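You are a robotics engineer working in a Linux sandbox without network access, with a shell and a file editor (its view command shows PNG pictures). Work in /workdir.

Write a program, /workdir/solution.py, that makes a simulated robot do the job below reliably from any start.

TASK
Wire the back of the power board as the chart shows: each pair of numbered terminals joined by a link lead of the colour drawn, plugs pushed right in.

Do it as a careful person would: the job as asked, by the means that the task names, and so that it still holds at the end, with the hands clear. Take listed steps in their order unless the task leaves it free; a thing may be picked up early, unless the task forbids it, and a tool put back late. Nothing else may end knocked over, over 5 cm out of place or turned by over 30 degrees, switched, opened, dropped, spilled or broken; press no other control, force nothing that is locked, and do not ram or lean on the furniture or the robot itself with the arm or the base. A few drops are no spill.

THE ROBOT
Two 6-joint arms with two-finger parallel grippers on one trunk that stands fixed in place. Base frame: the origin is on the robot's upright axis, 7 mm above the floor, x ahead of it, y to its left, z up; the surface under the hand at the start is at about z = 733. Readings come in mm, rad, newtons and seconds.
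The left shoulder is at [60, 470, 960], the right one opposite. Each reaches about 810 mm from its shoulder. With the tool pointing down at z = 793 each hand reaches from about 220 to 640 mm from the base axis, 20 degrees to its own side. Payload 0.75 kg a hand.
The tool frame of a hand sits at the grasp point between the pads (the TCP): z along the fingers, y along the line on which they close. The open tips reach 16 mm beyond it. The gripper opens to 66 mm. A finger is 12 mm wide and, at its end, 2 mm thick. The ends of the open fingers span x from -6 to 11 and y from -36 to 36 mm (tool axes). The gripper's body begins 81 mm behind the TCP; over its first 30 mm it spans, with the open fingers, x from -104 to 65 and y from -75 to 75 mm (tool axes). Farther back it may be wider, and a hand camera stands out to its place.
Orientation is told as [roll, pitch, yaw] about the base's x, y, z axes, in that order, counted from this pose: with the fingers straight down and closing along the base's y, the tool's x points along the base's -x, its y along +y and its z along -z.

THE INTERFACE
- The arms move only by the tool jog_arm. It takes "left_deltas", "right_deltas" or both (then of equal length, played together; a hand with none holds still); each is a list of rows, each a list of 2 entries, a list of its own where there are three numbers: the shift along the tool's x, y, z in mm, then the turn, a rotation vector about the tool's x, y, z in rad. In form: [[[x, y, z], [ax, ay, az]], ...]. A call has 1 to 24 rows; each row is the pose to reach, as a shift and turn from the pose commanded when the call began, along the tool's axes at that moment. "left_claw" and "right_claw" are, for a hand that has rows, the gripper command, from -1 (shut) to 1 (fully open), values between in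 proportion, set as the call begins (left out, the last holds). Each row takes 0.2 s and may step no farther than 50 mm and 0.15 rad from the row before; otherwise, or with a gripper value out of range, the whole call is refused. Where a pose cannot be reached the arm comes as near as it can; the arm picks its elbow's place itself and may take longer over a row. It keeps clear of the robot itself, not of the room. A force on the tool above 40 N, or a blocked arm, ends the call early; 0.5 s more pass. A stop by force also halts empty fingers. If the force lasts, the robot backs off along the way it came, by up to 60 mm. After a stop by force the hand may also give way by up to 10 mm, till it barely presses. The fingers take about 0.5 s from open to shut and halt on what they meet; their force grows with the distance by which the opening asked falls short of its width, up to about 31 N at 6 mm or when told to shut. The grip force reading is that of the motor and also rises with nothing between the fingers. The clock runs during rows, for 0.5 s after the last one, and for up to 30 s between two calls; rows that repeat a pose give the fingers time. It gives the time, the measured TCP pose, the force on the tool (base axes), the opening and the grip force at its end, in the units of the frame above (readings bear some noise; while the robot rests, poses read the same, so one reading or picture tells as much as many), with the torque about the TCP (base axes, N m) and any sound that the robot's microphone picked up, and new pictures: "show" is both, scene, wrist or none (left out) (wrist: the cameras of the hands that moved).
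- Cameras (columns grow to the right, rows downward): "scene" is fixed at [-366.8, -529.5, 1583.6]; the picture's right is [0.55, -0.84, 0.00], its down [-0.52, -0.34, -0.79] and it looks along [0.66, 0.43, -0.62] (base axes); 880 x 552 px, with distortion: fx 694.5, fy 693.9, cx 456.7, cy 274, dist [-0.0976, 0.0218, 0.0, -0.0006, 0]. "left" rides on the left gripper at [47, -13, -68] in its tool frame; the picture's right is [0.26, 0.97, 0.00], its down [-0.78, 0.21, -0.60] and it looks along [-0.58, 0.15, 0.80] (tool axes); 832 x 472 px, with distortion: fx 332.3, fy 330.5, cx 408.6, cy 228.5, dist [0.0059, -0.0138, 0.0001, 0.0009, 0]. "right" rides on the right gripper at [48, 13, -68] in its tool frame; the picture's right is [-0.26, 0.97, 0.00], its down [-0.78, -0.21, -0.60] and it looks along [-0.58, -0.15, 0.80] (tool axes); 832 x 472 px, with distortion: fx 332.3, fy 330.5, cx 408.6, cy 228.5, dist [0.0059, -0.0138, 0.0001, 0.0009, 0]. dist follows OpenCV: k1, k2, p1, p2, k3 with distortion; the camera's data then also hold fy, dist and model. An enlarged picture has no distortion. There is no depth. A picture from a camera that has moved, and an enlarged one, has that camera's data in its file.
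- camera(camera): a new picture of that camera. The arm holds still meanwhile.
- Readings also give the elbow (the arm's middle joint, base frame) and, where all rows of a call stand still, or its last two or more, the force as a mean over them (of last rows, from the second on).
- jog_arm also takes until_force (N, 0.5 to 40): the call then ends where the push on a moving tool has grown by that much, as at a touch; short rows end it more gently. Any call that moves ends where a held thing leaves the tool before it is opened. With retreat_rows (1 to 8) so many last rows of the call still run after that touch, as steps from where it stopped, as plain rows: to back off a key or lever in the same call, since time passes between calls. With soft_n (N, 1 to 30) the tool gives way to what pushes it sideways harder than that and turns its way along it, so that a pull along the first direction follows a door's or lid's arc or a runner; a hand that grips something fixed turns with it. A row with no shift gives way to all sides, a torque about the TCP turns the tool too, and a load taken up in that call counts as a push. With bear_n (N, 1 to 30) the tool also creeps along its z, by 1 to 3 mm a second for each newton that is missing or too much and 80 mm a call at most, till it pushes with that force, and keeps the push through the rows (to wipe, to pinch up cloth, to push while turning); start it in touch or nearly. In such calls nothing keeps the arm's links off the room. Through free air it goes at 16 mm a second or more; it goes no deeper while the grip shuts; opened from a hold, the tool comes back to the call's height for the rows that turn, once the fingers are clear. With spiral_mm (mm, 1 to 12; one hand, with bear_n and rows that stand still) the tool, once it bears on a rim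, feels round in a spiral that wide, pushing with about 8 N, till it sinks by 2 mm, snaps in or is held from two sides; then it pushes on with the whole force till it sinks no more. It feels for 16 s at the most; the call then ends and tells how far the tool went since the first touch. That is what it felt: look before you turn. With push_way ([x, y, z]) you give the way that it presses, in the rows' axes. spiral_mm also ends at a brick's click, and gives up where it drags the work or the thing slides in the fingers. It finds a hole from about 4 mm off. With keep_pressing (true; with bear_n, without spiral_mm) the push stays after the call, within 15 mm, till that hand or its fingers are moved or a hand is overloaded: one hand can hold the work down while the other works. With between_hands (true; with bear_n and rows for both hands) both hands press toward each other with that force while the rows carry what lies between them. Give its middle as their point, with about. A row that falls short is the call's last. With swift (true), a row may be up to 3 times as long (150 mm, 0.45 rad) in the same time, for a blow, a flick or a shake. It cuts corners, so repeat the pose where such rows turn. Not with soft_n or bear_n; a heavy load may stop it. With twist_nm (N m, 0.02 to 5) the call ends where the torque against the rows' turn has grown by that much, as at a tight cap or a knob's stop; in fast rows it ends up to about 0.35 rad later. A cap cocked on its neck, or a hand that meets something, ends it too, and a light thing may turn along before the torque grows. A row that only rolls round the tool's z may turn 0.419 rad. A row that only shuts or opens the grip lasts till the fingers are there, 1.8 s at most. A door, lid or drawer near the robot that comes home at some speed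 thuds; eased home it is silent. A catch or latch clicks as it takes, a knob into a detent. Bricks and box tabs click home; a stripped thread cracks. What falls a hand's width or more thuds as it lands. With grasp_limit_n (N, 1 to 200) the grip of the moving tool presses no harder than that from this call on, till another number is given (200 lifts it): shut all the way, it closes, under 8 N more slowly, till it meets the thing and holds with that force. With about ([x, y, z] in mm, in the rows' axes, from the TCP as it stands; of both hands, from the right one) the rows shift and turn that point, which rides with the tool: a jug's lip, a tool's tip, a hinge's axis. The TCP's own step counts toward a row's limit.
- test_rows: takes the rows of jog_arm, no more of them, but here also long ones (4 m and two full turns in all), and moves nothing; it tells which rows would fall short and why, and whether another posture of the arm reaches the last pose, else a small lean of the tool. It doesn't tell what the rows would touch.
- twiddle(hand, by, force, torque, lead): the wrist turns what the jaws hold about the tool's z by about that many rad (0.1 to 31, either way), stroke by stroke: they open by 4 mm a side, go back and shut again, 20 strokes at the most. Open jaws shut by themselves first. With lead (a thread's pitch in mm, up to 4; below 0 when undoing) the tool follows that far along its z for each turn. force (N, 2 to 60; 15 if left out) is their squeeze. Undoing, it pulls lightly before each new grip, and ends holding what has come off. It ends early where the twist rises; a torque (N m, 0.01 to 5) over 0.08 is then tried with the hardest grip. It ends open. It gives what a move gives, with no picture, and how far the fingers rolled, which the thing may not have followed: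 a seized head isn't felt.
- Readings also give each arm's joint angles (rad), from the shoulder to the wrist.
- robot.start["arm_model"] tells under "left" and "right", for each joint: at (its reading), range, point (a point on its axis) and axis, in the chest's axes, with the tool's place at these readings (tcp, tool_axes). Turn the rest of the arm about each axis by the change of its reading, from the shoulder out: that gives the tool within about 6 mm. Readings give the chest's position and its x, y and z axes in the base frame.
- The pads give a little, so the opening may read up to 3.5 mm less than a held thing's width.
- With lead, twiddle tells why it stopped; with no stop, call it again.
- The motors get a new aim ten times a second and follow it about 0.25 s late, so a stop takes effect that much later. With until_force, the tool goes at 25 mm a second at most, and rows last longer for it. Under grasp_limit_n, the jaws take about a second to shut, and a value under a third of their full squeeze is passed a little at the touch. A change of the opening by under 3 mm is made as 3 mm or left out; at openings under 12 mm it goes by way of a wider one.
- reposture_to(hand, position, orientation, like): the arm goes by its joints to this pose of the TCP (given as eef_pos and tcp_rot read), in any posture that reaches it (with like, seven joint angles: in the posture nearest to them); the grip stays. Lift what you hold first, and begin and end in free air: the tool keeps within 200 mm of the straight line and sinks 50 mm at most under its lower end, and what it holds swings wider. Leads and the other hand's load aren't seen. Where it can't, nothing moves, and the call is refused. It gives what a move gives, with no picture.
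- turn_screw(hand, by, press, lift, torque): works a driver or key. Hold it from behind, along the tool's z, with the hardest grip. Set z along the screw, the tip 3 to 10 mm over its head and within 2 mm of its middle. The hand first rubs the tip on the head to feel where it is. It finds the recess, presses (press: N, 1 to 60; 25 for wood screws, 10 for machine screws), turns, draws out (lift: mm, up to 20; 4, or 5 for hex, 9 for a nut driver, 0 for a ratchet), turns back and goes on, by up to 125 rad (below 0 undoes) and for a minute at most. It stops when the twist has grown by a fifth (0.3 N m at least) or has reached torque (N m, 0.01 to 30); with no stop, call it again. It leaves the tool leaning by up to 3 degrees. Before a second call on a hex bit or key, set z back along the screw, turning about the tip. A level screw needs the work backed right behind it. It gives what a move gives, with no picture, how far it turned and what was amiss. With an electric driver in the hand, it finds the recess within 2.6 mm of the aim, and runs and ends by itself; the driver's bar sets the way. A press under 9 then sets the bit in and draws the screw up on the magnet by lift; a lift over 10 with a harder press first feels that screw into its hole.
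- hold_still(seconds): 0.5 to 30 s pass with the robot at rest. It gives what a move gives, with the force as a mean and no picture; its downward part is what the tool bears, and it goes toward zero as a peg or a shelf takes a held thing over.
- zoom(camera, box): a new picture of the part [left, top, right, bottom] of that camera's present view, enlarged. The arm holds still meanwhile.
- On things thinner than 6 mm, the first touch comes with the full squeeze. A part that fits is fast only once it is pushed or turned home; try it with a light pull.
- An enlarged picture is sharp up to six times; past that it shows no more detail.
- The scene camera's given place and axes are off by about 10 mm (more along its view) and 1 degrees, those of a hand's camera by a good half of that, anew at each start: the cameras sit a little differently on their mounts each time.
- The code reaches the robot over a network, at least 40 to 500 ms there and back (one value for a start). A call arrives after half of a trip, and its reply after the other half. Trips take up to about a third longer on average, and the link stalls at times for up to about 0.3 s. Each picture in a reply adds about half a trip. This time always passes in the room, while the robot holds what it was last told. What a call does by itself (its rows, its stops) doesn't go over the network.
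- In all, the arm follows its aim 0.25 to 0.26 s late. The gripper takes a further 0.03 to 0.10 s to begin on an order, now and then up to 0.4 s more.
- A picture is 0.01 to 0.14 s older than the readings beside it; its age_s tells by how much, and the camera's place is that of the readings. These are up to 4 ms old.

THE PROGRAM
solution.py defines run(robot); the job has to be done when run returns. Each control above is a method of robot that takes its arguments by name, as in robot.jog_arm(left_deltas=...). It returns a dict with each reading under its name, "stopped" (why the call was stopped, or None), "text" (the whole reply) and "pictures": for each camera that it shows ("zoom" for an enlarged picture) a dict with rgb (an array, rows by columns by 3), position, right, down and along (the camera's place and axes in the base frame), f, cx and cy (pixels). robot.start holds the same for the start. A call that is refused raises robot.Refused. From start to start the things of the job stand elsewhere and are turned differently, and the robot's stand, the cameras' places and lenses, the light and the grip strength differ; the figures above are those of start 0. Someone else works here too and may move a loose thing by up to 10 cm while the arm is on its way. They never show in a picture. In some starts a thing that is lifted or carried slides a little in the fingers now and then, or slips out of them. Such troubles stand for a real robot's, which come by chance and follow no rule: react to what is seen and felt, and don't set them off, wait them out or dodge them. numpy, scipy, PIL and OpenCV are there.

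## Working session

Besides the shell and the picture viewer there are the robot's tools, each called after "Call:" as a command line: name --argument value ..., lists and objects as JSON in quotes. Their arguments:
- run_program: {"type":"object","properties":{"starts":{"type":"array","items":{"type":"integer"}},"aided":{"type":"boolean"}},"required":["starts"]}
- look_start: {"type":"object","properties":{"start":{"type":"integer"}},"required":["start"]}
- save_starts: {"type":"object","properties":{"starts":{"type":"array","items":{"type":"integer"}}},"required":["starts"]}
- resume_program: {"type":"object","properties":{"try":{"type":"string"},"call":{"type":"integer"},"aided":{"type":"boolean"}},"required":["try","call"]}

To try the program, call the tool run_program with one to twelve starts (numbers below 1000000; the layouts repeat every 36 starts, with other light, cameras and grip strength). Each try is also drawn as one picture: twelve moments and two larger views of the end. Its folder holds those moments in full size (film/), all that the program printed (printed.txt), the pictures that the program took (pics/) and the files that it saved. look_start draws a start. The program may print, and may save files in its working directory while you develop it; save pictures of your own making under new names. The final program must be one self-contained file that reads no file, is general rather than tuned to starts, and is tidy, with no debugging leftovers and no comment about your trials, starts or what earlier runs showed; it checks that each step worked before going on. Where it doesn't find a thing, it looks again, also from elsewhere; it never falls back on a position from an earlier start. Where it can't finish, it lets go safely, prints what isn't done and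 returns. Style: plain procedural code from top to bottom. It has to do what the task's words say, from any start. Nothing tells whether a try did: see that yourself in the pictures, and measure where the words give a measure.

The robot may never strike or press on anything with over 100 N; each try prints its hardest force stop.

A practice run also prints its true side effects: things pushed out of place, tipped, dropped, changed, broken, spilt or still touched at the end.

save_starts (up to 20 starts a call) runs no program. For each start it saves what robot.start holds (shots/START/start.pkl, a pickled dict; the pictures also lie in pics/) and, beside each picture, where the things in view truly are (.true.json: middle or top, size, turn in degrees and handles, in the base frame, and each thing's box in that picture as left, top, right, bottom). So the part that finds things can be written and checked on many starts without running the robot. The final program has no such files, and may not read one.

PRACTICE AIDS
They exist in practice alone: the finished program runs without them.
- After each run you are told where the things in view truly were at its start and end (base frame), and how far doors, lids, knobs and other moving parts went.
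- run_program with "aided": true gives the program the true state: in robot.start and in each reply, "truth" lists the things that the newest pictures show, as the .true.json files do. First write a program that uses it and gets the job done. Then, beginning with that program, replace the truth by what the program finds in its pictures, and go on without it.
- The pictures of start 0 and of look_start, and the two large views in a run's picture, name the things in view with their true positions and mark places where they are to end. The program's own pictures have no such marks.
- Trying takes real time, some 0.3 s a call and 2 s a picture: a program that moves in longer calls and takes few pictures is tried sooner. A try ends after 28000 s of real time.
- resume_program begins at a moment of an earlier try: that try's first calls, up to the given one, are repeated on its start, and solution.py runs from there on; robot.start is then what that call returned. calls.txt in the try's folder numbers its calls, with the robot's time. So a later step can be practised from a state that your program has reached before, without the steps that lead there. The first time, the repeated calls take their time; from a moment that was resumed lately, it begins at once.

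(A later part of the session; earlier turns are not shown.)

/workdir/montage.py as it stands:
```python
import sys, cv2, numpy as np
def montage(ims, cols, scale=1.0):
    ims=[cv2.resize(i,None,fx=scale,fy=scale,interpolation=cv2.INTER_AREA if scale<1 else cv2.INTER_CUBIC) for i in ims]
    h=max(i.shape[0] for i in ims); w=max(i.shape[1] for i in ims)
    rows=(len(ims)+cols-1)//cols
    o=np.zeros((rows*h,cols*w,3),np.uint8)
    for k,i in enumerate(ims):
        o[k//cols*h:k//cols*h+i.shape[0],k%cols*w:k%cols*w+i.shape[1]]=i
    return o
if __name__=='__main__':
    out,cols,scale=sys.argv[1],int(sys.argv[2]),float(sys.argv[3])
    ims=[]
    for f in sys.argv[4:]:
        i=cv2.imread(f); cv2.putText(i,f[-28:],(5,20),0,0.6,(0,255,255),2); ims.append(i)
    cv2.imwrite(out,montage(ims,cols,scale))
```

```bash
cd /workdir && cat src/f_room.py src/g_pick.py
```

```text
# ---------------------------------------------------------------- room for the hand

def level(z):
    return W.board[2] + W.board[4] * z


def ground(points):
    """Height of whatever stands fixed under the points: table, board, chart or the robot's own base plate."""
    x, y, _ = to_board(points).T
    top = np.where(np.abs(y) < 250, np.maximum(TABLE + 2.5 * (x - 185), TABLE), TABLE)
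    for x0, x1, y0, y1, z in BOXES:
        top = np.where((x > x0) & (x < x1) & (y > y0) & (y < y1), z, top)
    return np.where(points[..., 0] < 180, 833, level(top))


def obstacles(around, floor):
    """Points on all that rises above a floor near a place, the fitted plugs included."""
    grids = [np.mgrid[-reach:reach:pitch, -reach:reach:pitch, 0:1].reshape(3, -1).T
             for reach, pitch in ((48, 2.5), (170, 10))]
    points = np.concatenate(grids) + around
    points[:, 2] = ground(points)
    upright = np.array([radius * heading(k * np.pi / 4) + z * UP for k in range(8)
                        for z, radius in ((8, 5), (14, 5), (20, 5), (26, 5), (31, 3), (36, 2.5))])
    return np.concatenate([points[points[:, 2] > floor]] + [socket_at(n) + W.board[4] * upright for n in W.fitted])


def socket_at(number):
    return from_board(SOCKETS[number - 1])


def clearance(points, p, R, width):
    """How far the points keep from the fingers, the gripper's rails and its cameras."""
    x, y, z = ((points - p) @ R).T
    y, back = np.abs(y), FINGERTIP[2] - z
    fingers = [-back, 0.91 * (-1.7 - 0.45 * back - x), 0.98 * (x - 8.5 - 0.215 * back),
               0.92 * (y - width / 2 - 1.7 - 0.44 * back), back - 90]
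    rails = [y - 80, -40 - x, x - 25, 86 - back, back - 120]
    cameras = [y - 35, -122 - x, x - 65, np.where(x > 0, 94, 104) - back]
    return np.min([np.max(fingers, 0), np.max(rails, 0) - 3, np.max(cameras, 0) - 3], initial=50)


def bearing(hand, point):
    offset = point - shoulder(hand)
    return np.arctan2(offset[1], offset[0])


def distance(hand, point):
    return np.linalg.norm((point - shoulder(hand))[:2])


def reaches(hand, p, R):
    return joint_margin(hand, inverse(hand, p, R)) > 0


def reach_out(hand, point, carried, least_tilt=0.0):
    """The most upright pose that brings a point riding with the tool to a place."""
    for tilt in np.arange(least_tilt, 1.2, 0.05):
        for skew in (0, 0.5, -0.5):
            R = attitude(bearing(hand, point) + skew, tilt)
            if reaches(hand, point - R @ carried, R):
                return point - R @ carried, R
    raise Trouble("a place is beyond the %s arm's reach" % hand)


def take_turn(hand):
    """Only one arm works at a time."""
    other = OTHER[hand]
    if np.linalg.norm(pose(other)[0] - parking(other)) > 30:
        travel(other, parking(other), attitude(0), level(110))


# ---------------------------------------------------------------- finding and picking up plugs

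def look_at(hand, point, half):
    """An enlarged picture around a point, so many of the camera's pixels to each side."""
    own = SimpleNamespace(K=W.lens[hand])
    own.C, own.R = camera_pose(hand, *pose(hand))
    size = half * np.array(W.frame) / W.frame[1]
    middle = np.clip(project(own, point), size, W.frame - size)
    return look(hand, np.r_[middle - size, middle + size])


def survey(hand, spot):
    """A picture from above a spot."""
    spot = np.r_[spot[:2], min(ground(spot), level(MAT)) + RADIUS]
    camera = camera_pose(hand, np.zeros(3), np.eye(3))[0]
    take_turn(hand)
    travel(hand, *reach_out(hand, spot, camera + 270 * unit(FINGERTIP - camera), -0.25), level(90), width=66)
    view = look(hand)
    view.spot = spot
    return view


def loose_plugs(view, colour):
    return [plug for plug in find_plugs(view, colour, view.spot, 250)
            if plug.score > 0.55 and ground(plug.base) < level(1) and not is_fitted(plug)]


def is_fitted(plug):
    """Whether a sighting is of a plug that already stands in a socket."""
    camera = plug.views[-1].C
    sight = unit(plug.base - BODY / 2 * plug.axis - camera)
    return any(np.linalg.norm(np.cross(socket_at(n) + BODY / 2 * UP - camera, sight)) < 9
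               for n, colour in W.fitted.items() if colour == plug.colour)


def clutter(plug):
    """Points, a millimetre apart, of the cords and other plugs that lie near a plug."""
    view, corner = plug.views[-1], plug.base - 10 * plug.axis - [45, 45, 0]
    covered = np.zeros((90, 90), bool)
    for colour in {link[0] for link in LINKS}:
        top = np.nan_to_num(top_view(view, corner, covered.shape, 1.0, tint(view, colour)))
        covered |= (cv2.morphologyEx(top, cv2.MORPH_TOPHAT, disc(25)) > 0.35) & (top > 0.55)
    points = corner + np.argwhere(covered.T[..., None])
    return points[off_plug(plug, points) > RADIUS + 1]


def plan_grasp(hand, plug):
    """The best way to take a plug: by the rear of its body, from above, with the pin toward the camera."""
    yaw, dip = np.arctan2(-plug.axis[1], -plug.axis[0]), np.arcsin(-plug.axis[2])
    middle = plug.base - BODY / 2 * plug.axis
    fixed, loose = obstacles(middle, max(middle[2] - 1, ground(middle) + 1)), clutter(plug)
    ways = sorted((abs(tilt) + 2 * abs(skew) + 3 * abs(roll) + 3 * (flip or tilt - dip > 0.2), flip, skew, tilt, roll)
                  for flip in (0, 1) for skew in (0, -0.3, 0.3, -0.6, 0.6) for roll in (0, -0.17, 0.17)
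                  for tilt in (0, -0.15, 0.08, 0.16, -0.3, 0.3, -0.45, 0.45, 0.6, 0.75))
    best = SimpleNamespace(cost=20.0)
    for effort, flip, skew, tilt, roll in ways:
        R = attitude(yaw + np.pi * flip + skew, tilt, roll)
        for along, dislike in ((-17, 0), (-13, 0.3), (-20, 0.4), (-9, 1.0), (-4, 3.2), (8, 3.5)):
            point = plug.base + W.board[4] * along * plug.axis
            if effort + dislike >= best.cost or not reaches(hand, point - R @ GRIP, R):
                continue
            for room, offset, risk in ((20, 0, 0), (18, 2, 0.3), (18, -2, 0.3), (14, 0, 0.5)):
                p, width = point - R @ (GRIP + [0, offset, 0]), room + 18 * abs(skew)
                x, y, _ = ((loose - p) @ R).T
                caught = np.sum((x > -5) & (x < 11) & (np.abs(y) < width / 2 + 3))
                cost = effort + dislike + risk + min(caught / 12, 6) + max(2 - clearance(fixed, p, R, width), 0) * 3
                if cost < best.cost:
                    best = SimpleNamespace(cost=cost, p=p, R=R, width=width,
                                           fit_to_use=not flip and tilt - dip <= 0.2 and along < -5)
    return best


def inspect(hand, plug):
    """A plug's pose from close by, with the earlier picture for depth as long as it has not been moved."""
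    middle, colour = plug.base - BODY / 2 * plug.axis, plug.colour
    view = look_at(hand, middle, 130)
    found = [other for other in find_plugs(view, colour, middle, 70) if not is_fitted(other)]
    if not found:
        return None
    near = max(found, key=lambda other: other.score - np.linalg.norm(other.base - plug.base) / 60)
    sight = (near.base - view.C) / (near.base - view.C)[2]
    rises = np.arange(-20.0, 60.0)

    def rate(base, axis):
        height = (base - BODY / 2 * axis)[:, 2] - ground(base - BODY / 2 * axis) - W.board[4] * RADIUS
        return (likeness(view, colour, base, axis, (0.5, 1, 2)) + 0.4 * likeness(plug.views[0], colour, base, axis, (1.5, 3))
                - 0.05 * np.log1p((axis[:, 2] / 0.1) ** 2) - 0.05 * np.log1p((height / 3) ** 2))

    bases = near.base + rises[:, None] * sight
    seen = refine(rate, bases[rate(bases, 0 * bases + near.axis).argmax()], near.axis, [1.5, 1.5, 3], [0.05, 0.05, 0.15])
    seen.score = likeness(view, colour, seen.base[None], seen.axis[None], (1, 2))[0]
    seen.colour, seen.views = colour, [plug.views[0], view]
    return seen


def pick(hand, plug):
    """Take hold of a plug; tells whether it is held so that it can be swivelled."""
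    take_turn(hand)
    grasp = plan_grasp(hand, plug)
    for _ in range(3):
        if grasp.cost >= 20:
            raise Trouble("a %s plug lies where it cannot be taken" % plug.colour)
        above = grasp.p - 55 * grasp.R[:, 2]
        travel(hand, *lifted(hand, above, grasp.R, level(20)), level(80), width=grasp.width + 14)
        plug = inspect(hand, plug)
        if plug is None or plug.score < 0.55:
            raise Trouble("a plug was not where it had been seen")
        before, grasp = grasp, plan_grasp(hand, plug)
        if grasp.cost < 20 and np.linalg.norm(grasp.p - before.p) < 20 and np.sum(grasp.R * before.R) > 2.8:
            break
    else:
        raise Trouble("a plug's place stayed unclear")
    move(hand, grasp.p - 17 * grasp.R[:, 2], grasp.R, step=15, width=grasp.width, grasp_limit_n=200)
    settle(hand, grasp.p - 15 * grasp.R[:, 2], grasp.R, 1.2, 2)
    for depth in (0, 3, 6, 8):
        move(hand, grasp.p - depth * UP, grasp.R, step=4, push=0 * UP)
        if (pose(hand)[0] - grasp.p)[2] + depth > 2.2:
            break
    shift(hand, 0.6 * UP, push=0 * UP)
    grip(hand, 0)
    check_hold(hand)
    move(hand, *lifted(hand, *pose(hand), grasp.p[2] + 45), step=12)
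    return grasp.fit_to_use


def check_hold(hand):
    if opening(hand) < 1.2:
        raise Trouble("the %s hand lost its plug" % hand)


def held_plug(view, colour):
    """The pose, in the tool's frame, of the plug between the fingers."""
    p, R = view.tool

    def rough(base, axis):
        off = np.cross(GRIP - base, axis)
        return (likeness(view, colour, p + base @ R.T, axis @ R.T, (0.6, 2))
                - 0.004 * (np.sum((off / [0.7, 1.5, 0.7]) ** 2, 1) + (axis[:, 1] / 0.04) ** 2))

    def exact(base, axis):
        return rough(base, axis) + sharpness(view, p + base @ R.T, axis @ R.T)

    angle, out, aside = np.mgrid[0.1:2.2:0.06, 2:28:1.0, -3:4:3.0].reshape(3, -1, 1)
    axes = np.hstack([np.sin(angle), 0 * angle, np.cos(angle)])
    bases = GRIP + out * axes + aside * np.cross(axes, [0, 1, 0])
    first = rough(bases, axes).argmax()
    held = refine(exact, bases[first], axes[first], [1.0, 0.6, 1.0], [0.05, 0.03, 0.05], 8)

    # The pin's foreshortening tells the angle best: swing the plug about the rim of its front end.
    sight = unit(held.base - R.T @ (view.C - p))
    across = unit(np.cross(held.axis, sight))
    turn = np.linspace(-0.35, 0.35, 141)[:, None]
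    axes = np.cos(turn) * held.axis + np.sin(turn) * np.cross(across, held.axis)
    bases = held.base - 3.8 * (np.abs(axes @ sight) - abs(held.axis @ sight))[:, None] * np.cross(sight, across)
    first = sharpness(view, p + bases @ R.T, axes @ R.T).argmax()
    held = max(refine(exact, bases[first], axes[first], 0.5, 0.02), refine(exact, held.base, held.axis, 0.3, 0.02, 8),
               key=lambda fit: fit.score)
    held.tip, held.angle = held.base + W.board[4] * PIN * held.axis, np.arctan2(held.axis[0], held.axis[2])
    held.colour, held.view = colour, view
    return held


def see_held(hand, colour):
    check_hold(hand)
    p, R = pose(hand)
    held = held_plug(look_at(hand, p + R @ (GRIP + [12, 0, 10]), 100), colour)
    if held.score < 0.7:
        raise Trouble("no plug shows in the %s hand" % hand)
    return held


def lane_spot(hand, y, x=-125.0):
    """The place on the mat in front of the board, nearest to a y on the board, that a hand reaches from above."""
    while distance(hand, from_board([x, y, MAT])) > 570 and abs(y) < 300:
        y += 10 * SIDE[hand]
    return from_board([x, y, MAT + RADIUS])


def trail_down(hand, spot, toward):
    """Lift a whole short lead and lower it so that its other plug comes to lie at a spot."""
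    way, hanging = unit((toward - spot) * [1, 1, 0]), GRIP - [45, 0, 0]
    p, R = reach_out(hand, spot - 25 * way + 280 * W.board[4] * UP, hanging)
    travel(hand, p, R, p[2])
    check_hold(hand)
    for ahead, height in ((-25, 240), (10, 205), (30, 150)):
        move(hand, *reach_out(hand, spot + ahead * way + height * W.board[4] * UP, hanging), step=10)
        check_hold(hand)


def put_down(hand, spot):
    p, R = reach_out(hand, spot + 3 * UP, GRIP)
    p = p + 30 * max(-R[2, 0], 0) * UP
    travel(hand, p + 15 * UP, R, level(70))
    check_hold(hand)
    move(hand, p, R, step=5, push=0 * UP)
    grip(hand, 24)
    shift(hand, 40 * UP)
```

```bash
cd /workdir && cat src/h_fit.py src/j_job.py
```

```text
# ---------------------------------------------------------------- fitting plugs

def upright_pose(hand, number, axis, tip):
    """The roomiest attitude that holds a plug upright over a socket, and its merit; under 0 it will not do."""
    hole, best = socket_at(number), (-9.0, None)
    fixed = obstacles(hole, level(5))
    for skew in np.arange(-1.5, 1.51, 0.1):
        R = attitude(bearing(hand, hole) + skew) @ from_rotvec(unit(np.cross(axis, UP)) * np.arccos(axis[2]))
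        margin = min(joint_margin(hand, inverse(hand, hole + z * UP - R @ tip, R)) for z in (-14, 20))
        if margin > 0:
            room = clearance(fixed, hole - 10 * UP - R @ tip, R, 15)
            best = max(best, ((min(room, 9) + 1) / 10 + 3 * min(margin, 0.15) - 0.1 * abs(skew), R), key=lambda b: b[0])
    return best


def best_angle(hand, number):
    """The angle between plug and fingers that suits a socket best, allowing for a swivel that is a little off."""
    angles = np.arange(0.26, 0.9, 0.07)
    axes = np.stack([np.sin(angles), 0 * angles, np.cos(angles)], 1)
    merits = np.array([upright_pose(hand, number, axis, GRIP + 30 * axis)[0] for axis in axes]) - angles
    return angles[1 + np.min([merits[:-2], merits[1:-1], merits[2:]], 0).argmax()]


def swivel(hand, held, angle, aside):
    """Turn a loosely held plug in the fingers by walking the hand round its pin, which bears on a corner stop."""
    side, pivot = SIDE[hand], from_board(np.add(STOPS[hand], [aside, 0, 0]))
    length, fixed = np.linalg.norm(held.tip - GRIP) - 1.5, obstacles(pivot, level(MAT + 1))
    plans = []
    for skew in (0.17, 0.0, 0.3):
        for roll in (0.3, 0.2, 0.1):
            frame = rot_z(W.board[3] - side * (np.pi / 2 + skew)) @ rot_x(side * roll)
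            poses = []
            for tilt, inside in np.linspace([0.68, held.angle], [np.clip(angle, 0.5, 0.68), angle], 12):
                R = frame @ attitude(0, tilt)
                poses.append((pivot - R @ (GRIP + length * np.array([np.sin(inside), 0, np.cos(inside)])), R))
            margin = min(joint_margin(hand, inverse(hand, *poses[k])) for k in (0, 6, 11))
            room = min(clearance(fixed, *poses[k], 9) for k in (0, 6, 11))
            plans.append((min(room, 6) + 100 * min(margin, 0.05), frame, poses))
    _, frame, poses = max(plans, key=lambda plan: plan[0])
    R = poses[0][1]
    start = pivot - R @ (held.tip - 1.5 * held.axis) + 5 * frame[:, 0]
    travel(hand, start + 20 * frame[:, 2] - 20 * heading(W.board[3]), R, level(35))
    check_hold(hand)
    move(hand, start + 8 * frame[:, 2], R, step=8)
    settle(hand, start, R, 1.2, 3)
    grip(hand, 0, 7)
    follow(hand, [inverse(hand, p - frame[:, 0], R) for p, R in poses[:1] + poses + poses[-1:]], push=0 * UP)
    grip(hand, 0)
    move(hand, poses[-1][0] + 5 * frame[:, 0], poses[-1][1], step=3, push=0 * UP)
    shift(hand, 45 * frame[:, 2] - 15 * heading(W.board[3]))


def ring_near(view, number):
    hole = socket_at(number)
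    rings = find_rings(view, hole - [14, 14, 0], (112, 112), 0.25)
    rings = rings[np.linalg.norm(rings - hole, axis=1) < 5]
    return rings[0] if len(rings) else None


def insert(hand, held, number):
    """Feel a held plug's pin into a socket and push it in as far as the grip on its body allows."""
    hole = socket_at(number)
    for attempt in range(3):
        merit, R = upright_pose(hand, number, held.axis, held.tip)
        if merit < 0:
            raise Trouble("a plug sits awkwardly in the fingers")
        if attempt == 0:
            halfway = from_board([-80, (STOPS[hand][1] + SOCKETS[number - 1, 1]) / 2, 50])
            travel(hand, halfway - R @ held.tip, R, level(40))
        if attempt == 0 or np.sum(pose(hand)[1] * R) < 2.9:
            travel(hand, hole + 40 * UP - R @ held.tip, R, level(52) - (R @ held.tip)[2])
        move(hand, hole + 12 * UP - R @ held.tip, R, step=8)
        held = see_held(hand, held.colour)
        if (pose(hand)[1] @ held.axis)[2] < -np.cos(0.06):
            break
    ring = ring_near(held.view, number)
    if ring is None:
        raise Trouble("socket %d is not to be seen" % number)
    tip = held.tip

    def place():
        p, axes = pose(hand)
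        return p + axes @ tip - ring

    def go(to, **options):
        move(hand, ring + to - R @ tip, R, **options)
        check_hold(hand)
        return place()

    beside = -6.5 * unit(R[:, 2] * [1, 1, 0])
    go(beside + 5 * UP, step=5)
    touch = go(beside - 5 * UP, step=2, push=0 * UP)[2]
    sight = unit(tip - camera_pose(hand, np.zeros(3), np.eye(3))[0])
    tip = tip - sight * touch / (R @ sight)[2]
    offsets = np.mgrid[-4:4.1:0.25, -4:4.1:0.25, 0:1].reshape(3, -1).T
    chance = np.exp(-np.linalg.norm(offsets, axis=1) / 0.7)
    for _ in range(10):
        aim = offsets[cv2.GaussianBlur(chance.reshape(33, 33), (0, 0), 3).argmax()]
        go(place() * [1, 1, 0] + 4 * UP, step=4, push=0 * UP)
        go(aim + 3 * UP, step=4)
        landed = go(aim - 3.5 * UP, step=2, push=-1.5 * UP)
        if landed[2] < -1.6:
            break
        chance *= 1 - 0.9 * np.exp(-(np.linalg.norm((offsets - landed)[:, :2], axis=1) / 1.2) ** 4)
    else:
        raise Trouble("the pin did not find socket %d" % number)
    aim = landed * [1, 1, 0]
    for force in (4, 8, 12, 14, 16, 18):
        landed = go(aim + (landed[2] - 3) * UP, step=2, push=-force * UP)
        if landed[2] < -8:
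            break
    move(hand, *pose(hand), push=0 * UP)
    if landed[2] > -4.5:
        raise Trouble("the pin jammed in socket %d" % number)
    return ring + aim, -landed[2]


def seat(hand, hole, depth):
    """Take a plug that stands in its socket by the tail, and push it home on its shoulder."""
    R = pose(hand)[1]
    grip(hand, 15)
    top = W.board[4] * (PIN + BODY) - depth
    lowest = 5.1 * R[2, 0]
    p = hole + (top + 2 - lowest) * UP - R @ FINGERTIP
    move(hand, p, R, step=6)
    settle(hand, p, R, 1.0, 2)
    grip(hand, 0)
    for force, sway in ((12, 0), (24, 0), (30, 0), (30, 1), (30, -1), (30, 1j), (30, -1j), (33, 0)):
        here = np.r_[p[:2], pose(hand)[0][2] - 2]
        try:
            move(hand, here, R, step=2, push=np.array([3 * sway.real, 3 * sway.imag, -force]))
        except Trouble:
            break
    move(hand, *pose(hand), push=0 * UP)
    grip(hand, 16)
    shift(hand, 12 * UP - 30 * R[:, 2], step=15)


# ---------------------------------------------------------------- the job

def nearest_hand(point):
    return min(HANDS, key=lambda hand: distance(hand, point))


def search_spots():
    """Places to look at, beside the board first."""
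    beside = [from_board([x, side * y, MAT]) for x, y in ((-110, 280), (0, 510)) for side in (1, -1)]
    others = [from_board([x, side * y, MAT]) for x, y in ((-120, 80), (0, 80), (30, 290), (-110, 540), (130, 450), (30, 650))
              for side in (1, -1)]
    return beside + others


def take_stock():
    """Where the leads lie beside the board, by colour and side."""
    W.stock = {}
    for hand in reversed(HANDS):
        views = [survey(hand, spot) for spot in search_spots()[:4] if nearest_hand(spot) == hand]
        for colour in {link[0] for link in LINKS}:
            plugs = [plug for view in views for plug in loose_plugs(view, colour) if plug.score > 0.68]
            if plugs:
                W.stock[colour, hand] = max(plugs, key=lambda plug: plug.score).base


def search(lead):
    """The handiest loose plug of a lead: near where it was last, else wherever it may have got to."""
    spots = sorted(search_spots(), key=lambda spot: np.linalg.norm(spot - lead.place))
    others = [place for (colour, _), place in W.stock.items() if colour == lead.colour]
    best = (np.inf, None)
    for count, spot in enumerate([lead.place] + spots):
        if lead.anchor and np.linalg.norm(spot - socket_at(lead.anchor)) > lead.length + 120:
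            continue
        for plug in loose_plugs(survey(lead.hand if distance(lead.hand, spot) < 620 else nearest_hand(spot), spot), lead.colour):
            away = np.linalg.norm(plug.base - lead.place)
            if lead.anchor and (np.linalg.norm(plug.base - socket_at(lead.anchor)) > lead.length + 40
                                or any(np.linalg.norm(plug.base - place) < min(away, 150) for place in others)):
                continue
            hand = lead.hand if distance(lead.hand, plug.base) < 600 else nearest_hand(plug.base)
            failures = sum(np.linalg.norm((plug.base - place)[:2]) < 15 for place in lead.failed)
            doubt = (20 * max(0.85 - plug.score, 0) + min(plan_grasp(hand, plug).cost, 8) / 2 + 2 * failures
                     + 1.5 * (hand != lead.hand))
            plug.hand = hand
            best = min(best, (doubt, plug), key=lambda entry: entry[0])
        if best[0] < 4.5 + count:
            break
    if best[1] is None:
        raise Trouble("no loose %s plug was found" % lead.colour)
    return best[1]


def stage(hand, lead, number):
    """Lay the held plug in front of the board for the hand that is to fit it."""
    side = SIDE[lead.hand]
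    y = SOCKETS[(lead.anchor or number) - 1, 1] if hand == lead.hand else -300 * side
    spot = lane_spot(lead.hand, y)
    while hand != lead.hand and side * spot[1] < 0:
        spot = lane_spot(lead.hand, to_board(spot)[1] + 10 * side)
    if not lead.anchor and lead.length < 250:
        trail_down(hand, spot + 110 * SIDE[hand] * heading(W.board[3] + np.pi / 2), spot)
    lead.place = spot
    put_down(hand, spot)


def fit_plug(lead, number):
    """One try at getting a plug of a lead into a socket."""
    plug = search(lead)
    hand, lead.place = plug.hand, plug.base
    lead.failed.append(plug.base)
    ready = pick(hand, plug)
    check_hold(hand)
    lead.failed.pop()
    if hand != lead.hand or not ready or not 6.8 < opening(hand) / W.board[4] < 10:
        stage(hand, lead, number)
        return
    if not lead.anchor and lead.length < 250:
        lead.place = lane_spot(hand, (STOPS[hand][1] + SOCKETS[number - 1, 1]) / 2 - 50 * SIDE[hand])
        trail_down(hand, lead.place, from_board(STOPS[hand]))
    held, angle = see_held(hand, lead.colour), best_angle(hand, number)
    for aside in (0, 2.5, -2.5):
        if held.angle > 1.9:
            raise Trouble("a plug has turned in the fingers")
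        swivel(hand, held, angle - 0.1, aside)
        held = see_held(hand, lead.colour)
        if held.angle < angle + 0.2:
            break
    else:
        raise Trouble("a plug would not swivel")
    seat(hand, *insert(hand, held, number))
    W.fitted[number] = lead.colour


def recover(lead, number):
    """After a mishap, put down what is still held and get the hands clear."""
    for hand in HANDS:
        try:
            move(hand, *pose(hand), push=0 * UP)
            if 1.2 < opening(hand) < 12:
                move(hand, *lifted(hand, *pose(hand), level(90)), step=10)
                lead.place = lane_spot(hand, SOCKETS[(lead.anchor or number) - 1, 1])
                put_down(hand, lead.place)
            move(hand, *lifted(hand, *pose(hand), level(90)), step=15, width=max(opening(hand), 16), grasp_limit_n=200)
        except Trouble as trouble:
            print("While getting clear:", trouble)
            grip(hand, 20)


def wire(colour, *numbers):
    """Join two terminals with a lead."""
    long = colour in ("black", "green")
    far = {hand: max(distance(hand, socket_at(n)) for n in numbers) for hand in HANDS}
    hand = min(HANDS, key=lambda h: max(far[h], 640) + 40 * ((colour, h) not in W.stock)
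               - 0.1 * SIDE[h] * SOCKETS[numbers[0] - 1, 1])
    numbers = sorted(numbers, key=lambda n: np.linalg.norm(SOCKETS[n - 1] - STOPS[hand][:2]))
    hands = [hand, hand]
    if long:
        hands = [hand if distance(hand, socket_at(n)) < 660 else nearest_hand(socket_at(n)) for n in numbers]
        if (colour, hands[0]) not in W.stock:
            hands, numbers = hands[::-1], numbers[::-1]
    source = hands[0] if (colour, hands[0]) in W.stock else OTHER[hands[0]]
    lead = SimpleNamespace(colour=colour, length=380 if long else 210, anchor=None, failed=[],
                           place=W.stock.pop((colour, source), lane_spot(hand, 0)))
    for lead.hand, number in zip(hands, numbers):
        for _ in range(8):
            try:
                fit_plug(lead, number)
            except Trouble as trouble:
                print("Socket %d: %s" % (number, trouble))
                recover(lead, number)
            if number in W.fitted:
                lead.anchor = number
                break
        else:
            return


def run(robot):
    begin(robot)
    calibrate()
    take_stock()
    for link in LINKS:
        wire(*link)
    for hand in HANDS:
        take_turn(hand)
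```

```bash
cd /workdir && cat newheld.py build.py dev/dbg.py dev/full.py; ls dev; cat sl.sh dm.py
```

```text
def edges(view, blur):
    """Each pixel's edge, as the cosine and sine of twice its direction, about as strong whatever its contrast."""
    if blur not in view.tints:
        if blur:
            view.tints[blur] = cv2.GaussianBlur(edges(view, 0), (0, 0), blur) * np.hypot(1, blur / 1.1)
        else:
            light = np.sqrt(view.rgb.astype(np.float32) + 10)
            down, right = np.gradient(cv2.GaussianBlur(light, (0, 0), 1.3), axis=(0, 1))
            slope = down - 1j * right
            field = (slope ** 2).sum(2)
            power = np.abs(field)
            field /= cv2.dilate(power, disc(5)) + NOISE * np.median(power) + SHADE * cv2.morphologyEx(power, cv2.MORPH_OPEN, disc(9))
            view.tints[0] = cv2.merge([field.real, field.imag])
    return view.tints[blur]
NOISE,SHADE,MISS=12,6,0.3

def contour(view, base, axis):
    """The edges that many plugs show: pixels of both ends of each short piece, and how plainly it shows."""
    sight = unit(base - view.C)
    across = unit(np.cross(axis, sight))
    frame = np.stack([axis, across, np.cross(axis, across)], 1) * W.board[4]
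    slant = np.sum(axis * sight, 1, keepdims=True)
    face = np.clip(-12 * slant, 0, 1)
    covered = 4.6 * slant / np.sqrt(1 - slant ** 2)
    quarter, pin = np.linspace(0, np.pi / 2, 6), np.linspace(0, PIN - 2, 11)
    lines = [(np.linspace(-BODY + 1, -8, 7), RADIUS, 0, 0.5), (np.linspace(-8, 0, 6), RADIUS, 0, 1),
             (0, RADIUS, quarter, 2 - 0.8 * face), (0, RADIUS, -0.7 * quarter, 2 * face),
             (-BODY + REAR, RADIUS - 0.2, quarter, 1), (pin, 1.75, 0, np.clip((pin[1:] - covered) / 1.2, 0, 1)),
             (PIN - np.array([2, 1, 0, 0, 0]), [1.75, 1.45, 1.1, 1.1, 1.1], [0, 0.1, 0.3, 0.9, np.pi / 2], 3)]
    starts, ends, weights = [], [], []
    for out, radius, angle, weight in lines:
        for side in (1, -1):
            points = np.stack(np.broadcast_arrays(out, side * np.cos(angle) * radius, np.sin(angle) * radius), 1)
            starts.append(points[:-1]), ends.append(points[1:]), weights.append(weight * np.ones((len(base), len(points) - 1)))
    starts, ends = (project(view, base[:, None] + np.concatenate(points) @ frame) for points in (starts, ends))
    return starts, ends, np.hstack(weights)

def traced(view, base, axis, blur=0):
    """How much of the contours of many plugs runs along edges, less what finds none; about 1 for a true pose."""
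    starts, ends, weights = contour(view, base, axis)
    x, y = np.moveaxis(ends - starts, 2, 0)
    found = sample(edges(view, blur), (starts + ends) / 2)
    length = np.hypot(x, y) + 1e-6
    along = (found[..., 0] * (x * x - y * y) + found[..., 1] * 2 * x * y) / length ** 2
    millimetre = view.K[0, 0] / np.linalg.norm(base - view.C, axis=1)
    return np.nansum(weights * length * (np.clip(along, 0, 0.9) - MISS), 1) / millimetre / 50

def held_plug(view, colour):
    """The pose, in the tool's frame, of the plug between the fingers."""
    p, R = view.tool

    def rate(blur):
        def rated(base, axis):
            off = np.cross(GRIP - base, axis)
            prior = - 0.004 * (np.sum((off / [0.7, 1.5, 0.7]) ** 2, 1) + (axis[:, 1] / 0.04) ** 2)
            base, axis = p + base @ R.T, axis @ R.T
            return prior + (LIKE if blur else LIKE0) * likeness(view, colour, base, axis, (1.0,)) + traced(view, base, axis, blur)
        return rated

    fits = []
    for middle in np.arange(0.2, 2.3, 0.2):
        angle, out, aside = np.mgrid[middle - 0.07:middle + 0.1:0.07, 0:28:0.7, -2:3:2.0].reshape(3, -1, 1)
        axes = np.hstack([np.sin(angle), 0 * angle, np.cos(angle)])
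        bases = GRIP + out * axes + aside * np.cross(axes, [0, 1, 0])
        first = rate(4)(bases, axes).argmax()
        fits.append(refine(rate(2), bases[first], axes[first], 0.7, [0.05, 0.025, 0.05], 5))
    fits = sorted(fits, key=lambda fit: -fit.score)[:4]
    held = max((refine(rate(0), fit.base, fit.axis, 0.35, 0.02, 10) for fit in fits), key=lambda fit: fit.score)
    held.tip, held.angle = held.base + W.board[4] * PIN * held.axis, np.arctan2(held.axis[0], held.axis[2])
    held.colour, held.view = colour, view
    return held
LIKE,LIKE0=1,0.5
def drawcont(im,v,base,axis,col=(0,255,255)):
    a,b,w=contour(v,base[None],axis[None])
    for s,e,k in zip(a[0],b[0],w[0]):
        if k>0.2: cv2.line(im,tuple(np.round(s*16).astype(int)),tuple(np.round(e*16).astype(int)),col,1,cv2.LINE_AA,4)
REAR=0.4
import sys,glob,pickle,zlib,base64
# build.py [driver [checkpoint]]
src=''.join(open(f).read() for f in sorted(glob.glob('src/*.py')))
if len(sys.argv)>1:
    src+=open('dev/dbg.py').read()
    if len(sys.argv)>2:
        f=glob.glob(sys.argv[2])[0]; b=open(f,'rb').read(); print(f,'call',pickle.loads(b)[0])
        src+='STATE=%r\n'%base64.b64encode(zlib.compress(b))
    src+=open('dev/'+sys.argv[1]+'.py').read()
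open('solution.py','w').write(src.rstrip()+'\n')
compile(src,'solution.py','exec')
# ---------------------------------------------------------------- development only
import pickle, base64, zlib, time, traceback
np.set_printoptions(suppress=True, linewidth=170, precision=2)
LOG=[]; DBG=SimpleNamespace(n=0,truth=[],scene=None)
class Spy:
    def __init__(s,r): s.r=r; s.start=r.start; s.Refused=r.Refused; DBG.truth=r.start.get('truth') or []
    def __getattr__(s,name):
        def f(**kw):
            out=getattr(s.r,name)(**kw); DBG.n+=1
            if out.get('truth'): DBG.truth=out['truth']
            LOG.append((DBG.n,name,kw,{k:v for k,v in out.items() if k!='pictures'}))
            return out
        return f
def checkpoint(name):
    st={k:v for k,v in vars(W).items() if k not in('robot',)}
    st['reading']={k:v for k,v in W.reading.items() if k not in('pictures','truth')}
    pickle.dump((DBG.n,st),open(f'ck_{name}.pkl','wb')); say('ck',name)
def restore(robot):
    DBG.n,st=pickle.loads(zlib.decompress(base64.b64decode(STATE))); vars(W).update(st); W.robot=Spy(robot)
    if 'left_eef_pos' in robot.start: W.reading=robot.start
    if not hasattr(W,'aim'): W.aim={}; W.strain={}; forget_aim('left'); forget_aim('right')
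def dump(): pickle.dump(LOG,open('log.pkl','wb'))
def tplugs(colour=''): return [t for t in DBG.truth if colour+' link plug' in t['name']]
def near(hand):
    p,R=pose(hand); t=min(tplugs(),key=lambda t:np.linalg.norm(t['centre']-p))
    return f"plug{t['centre']} y{t.get('yaw')} t{t.get('tilt')} intool{np.round(R.T@(np.array(t['centre'])-p),1)}"
def stt(h):
    r=W.reading; return f"p{np.round(pose(h)[0],1)} F{r[h+'_wrist_force']} w{r[h+'_gripper_width']} s{np.round(W.strain[h]*1000).astype(int)}"
def szoom(P,half=60):
    if DBG.scene is None: DBG.scene=as_view(W.robot.camera(camera='scene')['pictures']['scene'])
    u=project(DBG.scene,np.array(P,float))
    r=W.robot.zoom(camera='scene',box=[int(v) for v in (max(0,u[0]-half*1.75),max(0,u[1]-half),min(880,u[0]+half*1.75),min(552,u[1]+half))]); savepic((r['pictures']['zoom']['rgb']*1.4).clip(0,255).astype(np.uint8),'scene')
def aimbox(hand,P,half):
    C,R=camera_pose(hand,*pose(hand)); u=project(SimpleNamespace(C=C,R=R,K=W.lens[hand]),np.array(P,float))
    w=half*832/472; x=np.clip(u[0],w,832-w); y=np.clip(u[1],half,472-half)
    return look(hand,(x-w,y-half,x+w,y+half))
rad=np.radians
def watch(hand,P,az,el,dist,go=True):
    """put a camera so that it sees P from about azimuth az, elevation el"""
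    best=None; rng=np.random.default_rng(0)
    for k in range(6000):
        s=rng.uniform()**2; a,e,d=az+s*rng.uniform(-1,1),el+s*rng.uniform(-.1,.4),dist+s*rng.uniform(0,200)
        cost=abs(a-az)+abs(e-el)+(d-dist)/400
        if best is not None and cost>best[0]: continue
        R=attitude(a+rng.uniform(-.6,.6),rng.uniform(-.3,1.3),rng.uniform(-.3,.3)); C=P-d*(heading(a)*np.cos(e)-UP*np.sin(e))
        c0,A=camera_pose(hand,np.zeros(3),R); p=C-c0; x,y,z=A.T@(P-C)
        if z<=0 or abs(x/z)>.6 or not -.55<y/z<-.15 or p[2]<W.top+45: continue
        body=p+np.array([[65,0,-81],[65,0,-200],[0,0,-270]])@R.T
        if (body[:,2]<np.where(body[:,0]<220,870,810)).any(): continue
        q=inverse(hand,p,R)
        if joint_margin(hand,q)>0.05: best=(cost,q,(a,e,d))
    if best is None: print('no watch pose'); return
    print('watch',np.array(best[2]))
    if go: swing(hand,best[1],width=66)
def lean_of(hand):
    """in-hand angle of the nearest plug from truth"""
    p,R=pose(hand); t=min(tplugs(),key=lambda t:np.linalg.norm(t['centre']-p)); a,b=rad(t.get('yaw',0)-90),rad(t['tilt'])
    c=[R.T@(s*heading(a)*np.sin(b)-UP*np.cos(b)) for s in(1,-1)]; c+=[-x for x in c]; d=min([x for x in c if x[0]+x[2]>0],key=lambda d:abs(d[1]))
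    return 'inhand %.0f/%.0f'%(np.degrees(np.arctan2(d[0],d[2])),np.degrees(d[1]))

def drawplug(im,v,pl,col=(255,255,0),txt=None):
    s=W.board[4]; sight=unit(pl.base-v.C); ac=unit(np.cross(pl.axis,sight)); al=np.cross(sight,ac)*abs(pl.axis@sight)
    half=[(PIN,.4,1),(PIN,1.1,0),(PIN-2,1.75,0),(0,1.75,4.6),(0,3.6,3.5),(0,5,0),(-BODY,5,0),(-BODY,3.6,-3.5),(-BODY-TAIL,2.6,0)]
    P=pl.base+s*np.array(half+[(a,-b,c) for a,b,c in half[::-1]])@np.array([pl.axis,ac,al]); u=project(v,P)
    cv2.polylines(im,[np.round(u.clip(-9e3,9e3)*16).astype(np.int32)],True,col,1,cv2.LINE_AA,4)
    cv2.putText(im,txt if txt is not None else '%.2f'%pl.score,tuple(int(x) for x in u[0].clip(-9e3,9e3)+[14,0]),0,.5,col,1,cv2.LINE_AA)

DBG.k=0; DBG.views=[]; DBG.verbose=False
def keep(kind,v,**kw):
    u=SimpleNamespace(**{k:x for k,x in vars(v).items() if k!='tints'}); u.rgb=cv2.imencode('.jpg',v.rgb,[1,97,cv2.IMWRITE_JPEG_SAMPLING_FACTOR,0x111111])[1]; u.board=W.board.copy()
    DBG.views.append((v.hand,kind,u,DBG.truth,kw))
def savepic(im,name):
    DBG.k+=1; cv2.putText(im,f'{DBG.n} {name}',(5,22),0,.7,(255,255,0),2); cv2.imwrite(f'd{DBG.n:04d}_{name}.jpg',im[...,::-1])
def truth_held(hand,colour):
    p,R=pose(hand); ts=tplugs(colour)
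    if not ts: return ''
    t=min(ts,key=lambda t:np.linalg.norm(t['centre']-p)); return f"truth{t['centre']} y{t.get('yaw')} t{t.get('tilt')}" if np.linalg.norm(t['centre']-p)<60 else ''
def wrap(name,after=None,before=None):
    if name not in globals(): return
    f=globals()[name]
    def g(*a,**k):
        if before: before(*a,**k)
        r=f(*a,**k)
        if after: after(r,*a,**k)
        return r
    globals()[name]=g
def say(*a): print(f'[{DBG.n}]',*a,file=open('say.txt','a'))
def _loose(r,v,colour):
    if not DBG.searching: return
    im=v.rgb.copy()
    for p in r: drawplug(im,v,p,(0,255,255))
    savepic(im,'survey'); keep('survey',v,colour=colour,n=DBG.n); say('survey',v.hand,colour,to_board(v.spot).round(),[(to_board(p.base)[:2].round().astype(int).tolist(),round(float(p.score),2)) for p in r])
DBG.searching=False
def _inspect(r,hand,plug):
    v=DBG.last; im=v.rgb.copy(); drawplug(im,v,plug,(255,0,255),'')
    if r is not None: drawplug(im,v,r,(0,255,255)); say('inspect',to_board(r.base),r.axis,'%.2f'%r.score,'moved',r.base-plug.base)
    savepic(im,'inspect'); keep('inspect',v,colour=plug.colour,n=DBG.n)
def _held(r,v,colour,*a):
    hand=v.hand; p,R=v.tool; im=v.rgb.copy(); drawplug(im,v,SimpleNamespace(base=p+R@r.base,axis=R@r.axis,score=r.score),(0,255,255)); savepic(im,'held'); keep('held',v,colour=colour,n=DBG.n)
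    a=R@r.axis; say('held angle %.0f y %.1f out %.1f tip'%(np.degrees(r.angle),np.degrees(r.axis[1]),(r.base-GRIP)@r.axis),r.tip,'%.2f'%r.score,'w',opening(hand),'world y%.0f t%.0f'%(np.degrees(np.arctan2(a[1],a[0]))-90,np.degrees(np.arccos(-a[2]))),truth_held(hand,colour))
def _follow(r,hand,path,push=None,**k):
    if r: say('STOPPED',r)
    if DBG.verbose: p,R=pose(hand); g,A=forward(hand,path[-1]); say('   at',to_board(p+R@[10,0,35])*W.board[4],'miss',p-g+(R-A)@[10,0,35],'push',push,'F',W.reading[hand+'_wrist_force'],'w',opening(hand))
def verbose(on): return lambda *a,**k: setattr(DBG,'verbose',on)
def _seat(r,h,hole,*a):
    DBG.verbose=False; v=look_at(h,hole,80); savepic(v.rgb.copy(),'seated'); keep('seated',v,hole=hole,n=DBG.n)
    ts=tplugs()
    if ts: t=min(ts,key=lambda t:np.linalg.norm(t['centre']-hole)); say('SEATED',t['centre'],t.get('tilt'))
def overview(h):
    v=survey(h,from_board([-45,40*SIDE[h],0])); savepic(v.rgb.copy(),'board')
def hooks():
    global print
    import builtins
    def print(*a,**k):
        if 'file' in k: builtins.print(*a,**k)
        else: say('!!',*a); builtins.print(f'[{DBG.n}]',*[str(x)[:70] for x in a])
    wrap('look',lambda r,*a:setattr(DBG,'last',r)); wrap('loose_plugs',_loose); wrap('inspect',_inspect); wrap('held_plug',_held); wrap('follow',_follow)
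    wrap('search',lambda r,l:(setattr(DBG,'searching',False),say('chosen',to_board(r.base).round(),r.hand)),lambda l:setattr(DBG,'searching',True))
    wrap('plan_grasp',lambda r,h,p,*a:say('   plan',h,'%.2f'%r.cost,getattr(r,'width',None),getattr(r,'fit_to_use',None)))
    wrap('pick',lambda r,h,*a:say('picked',r,'w',opening(h)))
    wrap('ring_near',lambda r,v,n:say('ring',n,None if r is None else r-socket_at(n)))
    wrap('pick',verbose(False),verbose(True)); wrap('insert',verbose(False),verbose(True)); wrap('seat',_seat,verbose(True)); wrap('recover',None,verbose(False))
    wrap('swivel',verbose(False),lambda h,held,a,*k:(say('swivel to %.0f'%np.degrees(a),k),setattr(DBG,'verbose',True)))
    wrap('fit_plug',None,lambda l,n:say('=== FIT',l.colour,n,l.hand)); wrap('stage',None,lambda *a:say('stage'))
    wrap('take_stock',lambda r:say('stock',{k:to_board(p)[:2].round().tolist() for k,p in W.stock.items()}))
    wrap('wire',lambda r,c,*n:(overview(min(HANDS,key=lambda h:abs(pose(h)[0][1]))),checkpoint('w%d'%n[0])))
def finish(): pickle.dump(DBG.views,open('views.pkl','wb'))
_run=run
def run(robot):
    hooks()
    try: _run(Spy(robot)); print('fitted',len(W.fitted))
    except Exception: traceback.print_exc(file=__import__('sys').stdout)
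    finish()
dbg.py
e1.py
e10.py
e11.py
e12.py
e13.py
e14.py
e15.py
e16.py
e17.py
e2.py
e3.py
e4.py
e5.py
e6.py
e7.py
e8.py
e9.py
full.py
kin.py
lib0.py
mv0.py
vis0.py
#!/bin/bash
# sl.sh run start lo hi
awk -F'[][]' -v a=$3 -v b=$4 '$2>=a && $2<=b' runs/$1_start$2/say.txt | grep -v "   plan" | sed -E 's/ +/ /g; s/([0-9]\.[0-9])[0-9]+/\1/g; s/push None //' | cut -c1-170
import sys,glob,cv2,os,re
from montage import montage
# dm.py run cols scale [regex] [lo-hi]
fs=[f for d in sorted(glob.glob(f'runs/{sys.argv[1]}'+('' if '_' in sys.argv[1] else '*'))) for f in sorted(glob.glob(d+'/d*.jpg'))]
if len(sys.argv)>4: fs=[f for f in fs if re.search(sys.argv[4],os.path.basename(f))]
if len(sys.argv)>5: lo,hi=map(int,sys.argv[5].split('-')); fs=[f for f in fs if lo<=int(os.path.basename(f)[1:5])<=hi]
cv2.imwrite('tmp/m.png',montage([cv2.resize(cv2.imread(f),(832,474)) for f in fs],int(sys.argv[2]),float(sys.argv[3]))); print(len(fs))
```

```bash
cd /workdir && ls runs | tail -30; ls runs/027_start0 | head -20; ls runs/027_start0/film; cat t36.py | head -80; cat ld.py hd.py
```

```text
018_start1
019_start1
020_start1
021_start1
022_start0
022_start10
022_start17
022_start2
022_start23
022_start5
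023_start12
023_start20
023_start29
023_start3
023_start33
023_start7
024_start3
025_start3
026_start3
027_start0
027_start10
027_start17
027_start2
027_start23
027_start3
028_start0
028_start10
028_start2
029_start0
030_start0
calls.txt
ck_w1.pkl
ck_w10.pkl
ck_w2.pkl
ck_w3.pkl
ck_w5.pkl
ck_w7.pkl
ck_w8.pkl
d0049_survey.jpg
d0051_inspect.jpg
d0063_held.jpg
d0073_held.jpg
d0077_held.jpg
d0102_seated.jpg
d0104_survey.jpg
d0106_inspect.jpg
d0117_held.jpg
d0127_held.jpg
d0131_held.jpg
d0155_seated.jpg
00_0s.png
01_54s.png
02_111s.png
03_181s.png
04_279s.png
05_429s.png
06_663s.png
07_821s.png
08_1012s.png
09_1250s.png
10_1535s.png
11_1844s.png
exec(open('ml.py').read())
M=pickle.load(open('tmp/M.pkl','rb')); W.offset,W.mount,W.stand=({h:np.zeros(n) for h in HANDS} for n in(6,6,3))
M=[[e for e in m if e.path] for m in M]; E=[e for m in M for e in m]; run=np.array([k for k,m in enumerate(M) for e in m])
J=[];T=[]
for e in E:
    axes,points,p,R=links(e.hand,e.q); J.append(np.vstack([np.cross(axes,[350,0,900]-points).T,axes.T])); T.append(np.cross(axes,p+R@[10,0,30]-points).T)
Ji=np.linalg.inv(J); T=np.array(T); L=np.array([e.L for e in E]); q0=np.array([e.q0 for e in E]); q=np.array([e.q for e in E])
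path=np.array([([e.path[1]]*8+e.path[1:])[-8:] for e in E]); far=np.abs(q-q0).max(1)>.2; reach=np.array([e.reach for e in E])
def predict(sag,band,bias):
    x=q0.copy()
    for k in range(8): a=path[:,k]+bias-sag; x=np.clip(x,a-band,a+band)
    return x

G=[]
for e in E:
    axes,points,p,R=links(e.hand,e.q); mass=.6*points[3]+.4*p
    G.append(np.cross(mass-points,axes)[:,2]/1000)
G=np.array(G); print(G.mean(0),G.std(0))
def model(x):
    band=(x[2:8]+np.abs(G)*np.r_[0,x[8],x[9],0,0,0])/1000; sag=(G*np.r_[0,x[12:16],0])/1000
    b=x[18:].reshape(-1,6)*[1,1,1,.001,.001,.001]
    return sag,band,np.einsum('nij,nj->ni',Ji,b[run])
def res(x):
    d=predict(*model(x))-q; return np.r_[np.einsum('nij,nj->ni',T,d).ravel(),d.ravel()*150,x[18:]*.1,x[:18]*1e-3]
x=np.r_[.3,.5,2.7,1.5,1,2,2.7,2,16,14,10,10,-20,-10,0,0,0,0,np.zeros(36)]
x=least_squares(res,x,loss='soft_l1').x; print('band',x[2:8],x[8:10],'sag',x[12:16]); print(x[18:].reshape(-1,6))
d=predict(*model(x))-q; t=np.einsum('nij,nj->ni',T,d); print('near',t[~far].std(0),'far',t[far].std(0),'joint',1000*d[~far].std(0))
import glob,os,json,pickle,sys
exec(''.join(open(f).read() for f in sorted(glob.glob('src/*.py'))))
exec(open('dev/dbg.py').read())
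from montage import montage
def loadpic(f):
    pic={k:(np.array(v) if isinstance(v,list) else v) for k,v in json.load(open(f[:-4]+'.json')).items()}
    pic['rgb']=cv2.imread(f)[...,::-1].copy(); return pic
def runpics(d):
    return [f for f in sorted(glob.glob(d+'/pics/*.png'),key=lambda f:int(os.path.basename(f).split('_')[0])) if not os.path.basename(f).startswith('000')]
def loadck(f):
    n,st=pickle.load(open(glob.glob(f)[0],'rb')); vars(W).update(st)
def pview(f,hand):
    """view with calibrated pose, from the saved picture"""
    v=as_view(loadpic(f)); place,axes=W.camera[hand]; R=v.R@axes.T; p=v.C-R@place
    v.motors=inverse(hand,p+W.stand[hand],R); v.hand=hand; v.tool=forward(hand,v.motors+W.offset[hand]); v.C,v.R=camera_pose(hand,*v.tool); return v
def poly(im,v,P,col=(0,255,0),closed=True):
    u=project(v,np.array(P,float)); cv2.polylines(im,[np.round(u*16).astype(np.int32)],closed,col,1,cv2.LINE_AA,4)
def dot(im,v,P,col=(0,0,255)):
    for u in np.atleast_2d(project(v,np.array(P,float))): cv2.circle(im,tuple(np.round(u*16).astype(int)),32,col,-1,cv2.LINE_AA,4)
def drawboard(im,v):
    for s,y in((1,143),(-1,-130)):
        for z in(-30,-40): poly(im,v,from_board([[-73,y,z],[-63,y,z],[-63,y+24*s,z],[-39,y+24*s,z],[-39,y+34*s,z],[-73,y+34*s,z]]))
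    poly(im,v,from_board([[-62,-153,-23],[62,-153,-23],[62,167,-23],[-62,167,-23]]),(255,0,0)); dot(im,v,from_board(SOCKETS))
def loadviews(d):
    out=pickle.load(open(d+'/views.pkl','rb'))
    for o in out: o[2].rgb=cv2.imdecode(o[2].rgb,1)
    return out
def fixview(v):
    v.tints={}; v.tool=forward(v.hand,v.motors+W.offset[v.hand]); v.width=getattr(v,'width',66); return v
def loadviews(d):
    out=pickle.load(open(d+'/views.pkl','rb'))
    for o in out: o[2].rgb=cv2.imdecode(o[2].rgb,1); o[2].tints={}
    return out
# data set of held views
exec(open('ld.py').read())
def heldset(pats):
    out=[]
    for d in sorted(sum([glob.glob('runs/'+a+'*') for a in pats],[])):
        if not os.path.exists(d+'/views.pkl') or not glob.glob(d+'/ck_*.pkl'): continue
        for x in pickle.load(open(d+'/views.pkl','rb')):
            if x[1]!='held': continue
            v=x[2]; c=x[4]['colour']; p,R=v.tool
            ts=[t for t in x[3] if c+' link plug' in t['name']]; t=min(ts,key=lambda t:np.linalg.norm(t['centre']-p)) if ts else None
            if t is not None and np.linalg.norm(t['centre']-p)>60: t=None
            out.append(SimpleNamespace(d=d,n=x[4]['n'],v=v,c=c,t=t,name=d[5:8]+'_'+d[14:]+':%d'%x[4]['n']))
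    return out
_cur=[None]
def opened(e):
    if _cur[0]!=e.d: loadck(e.d+'/ck_*.pkl'); _cur[0]=e.d
    v=SimpleNamespace(**vars(e.v)); v.rgb=cv2.imdecode(v.rgb,1); v.tints={}; return v
```

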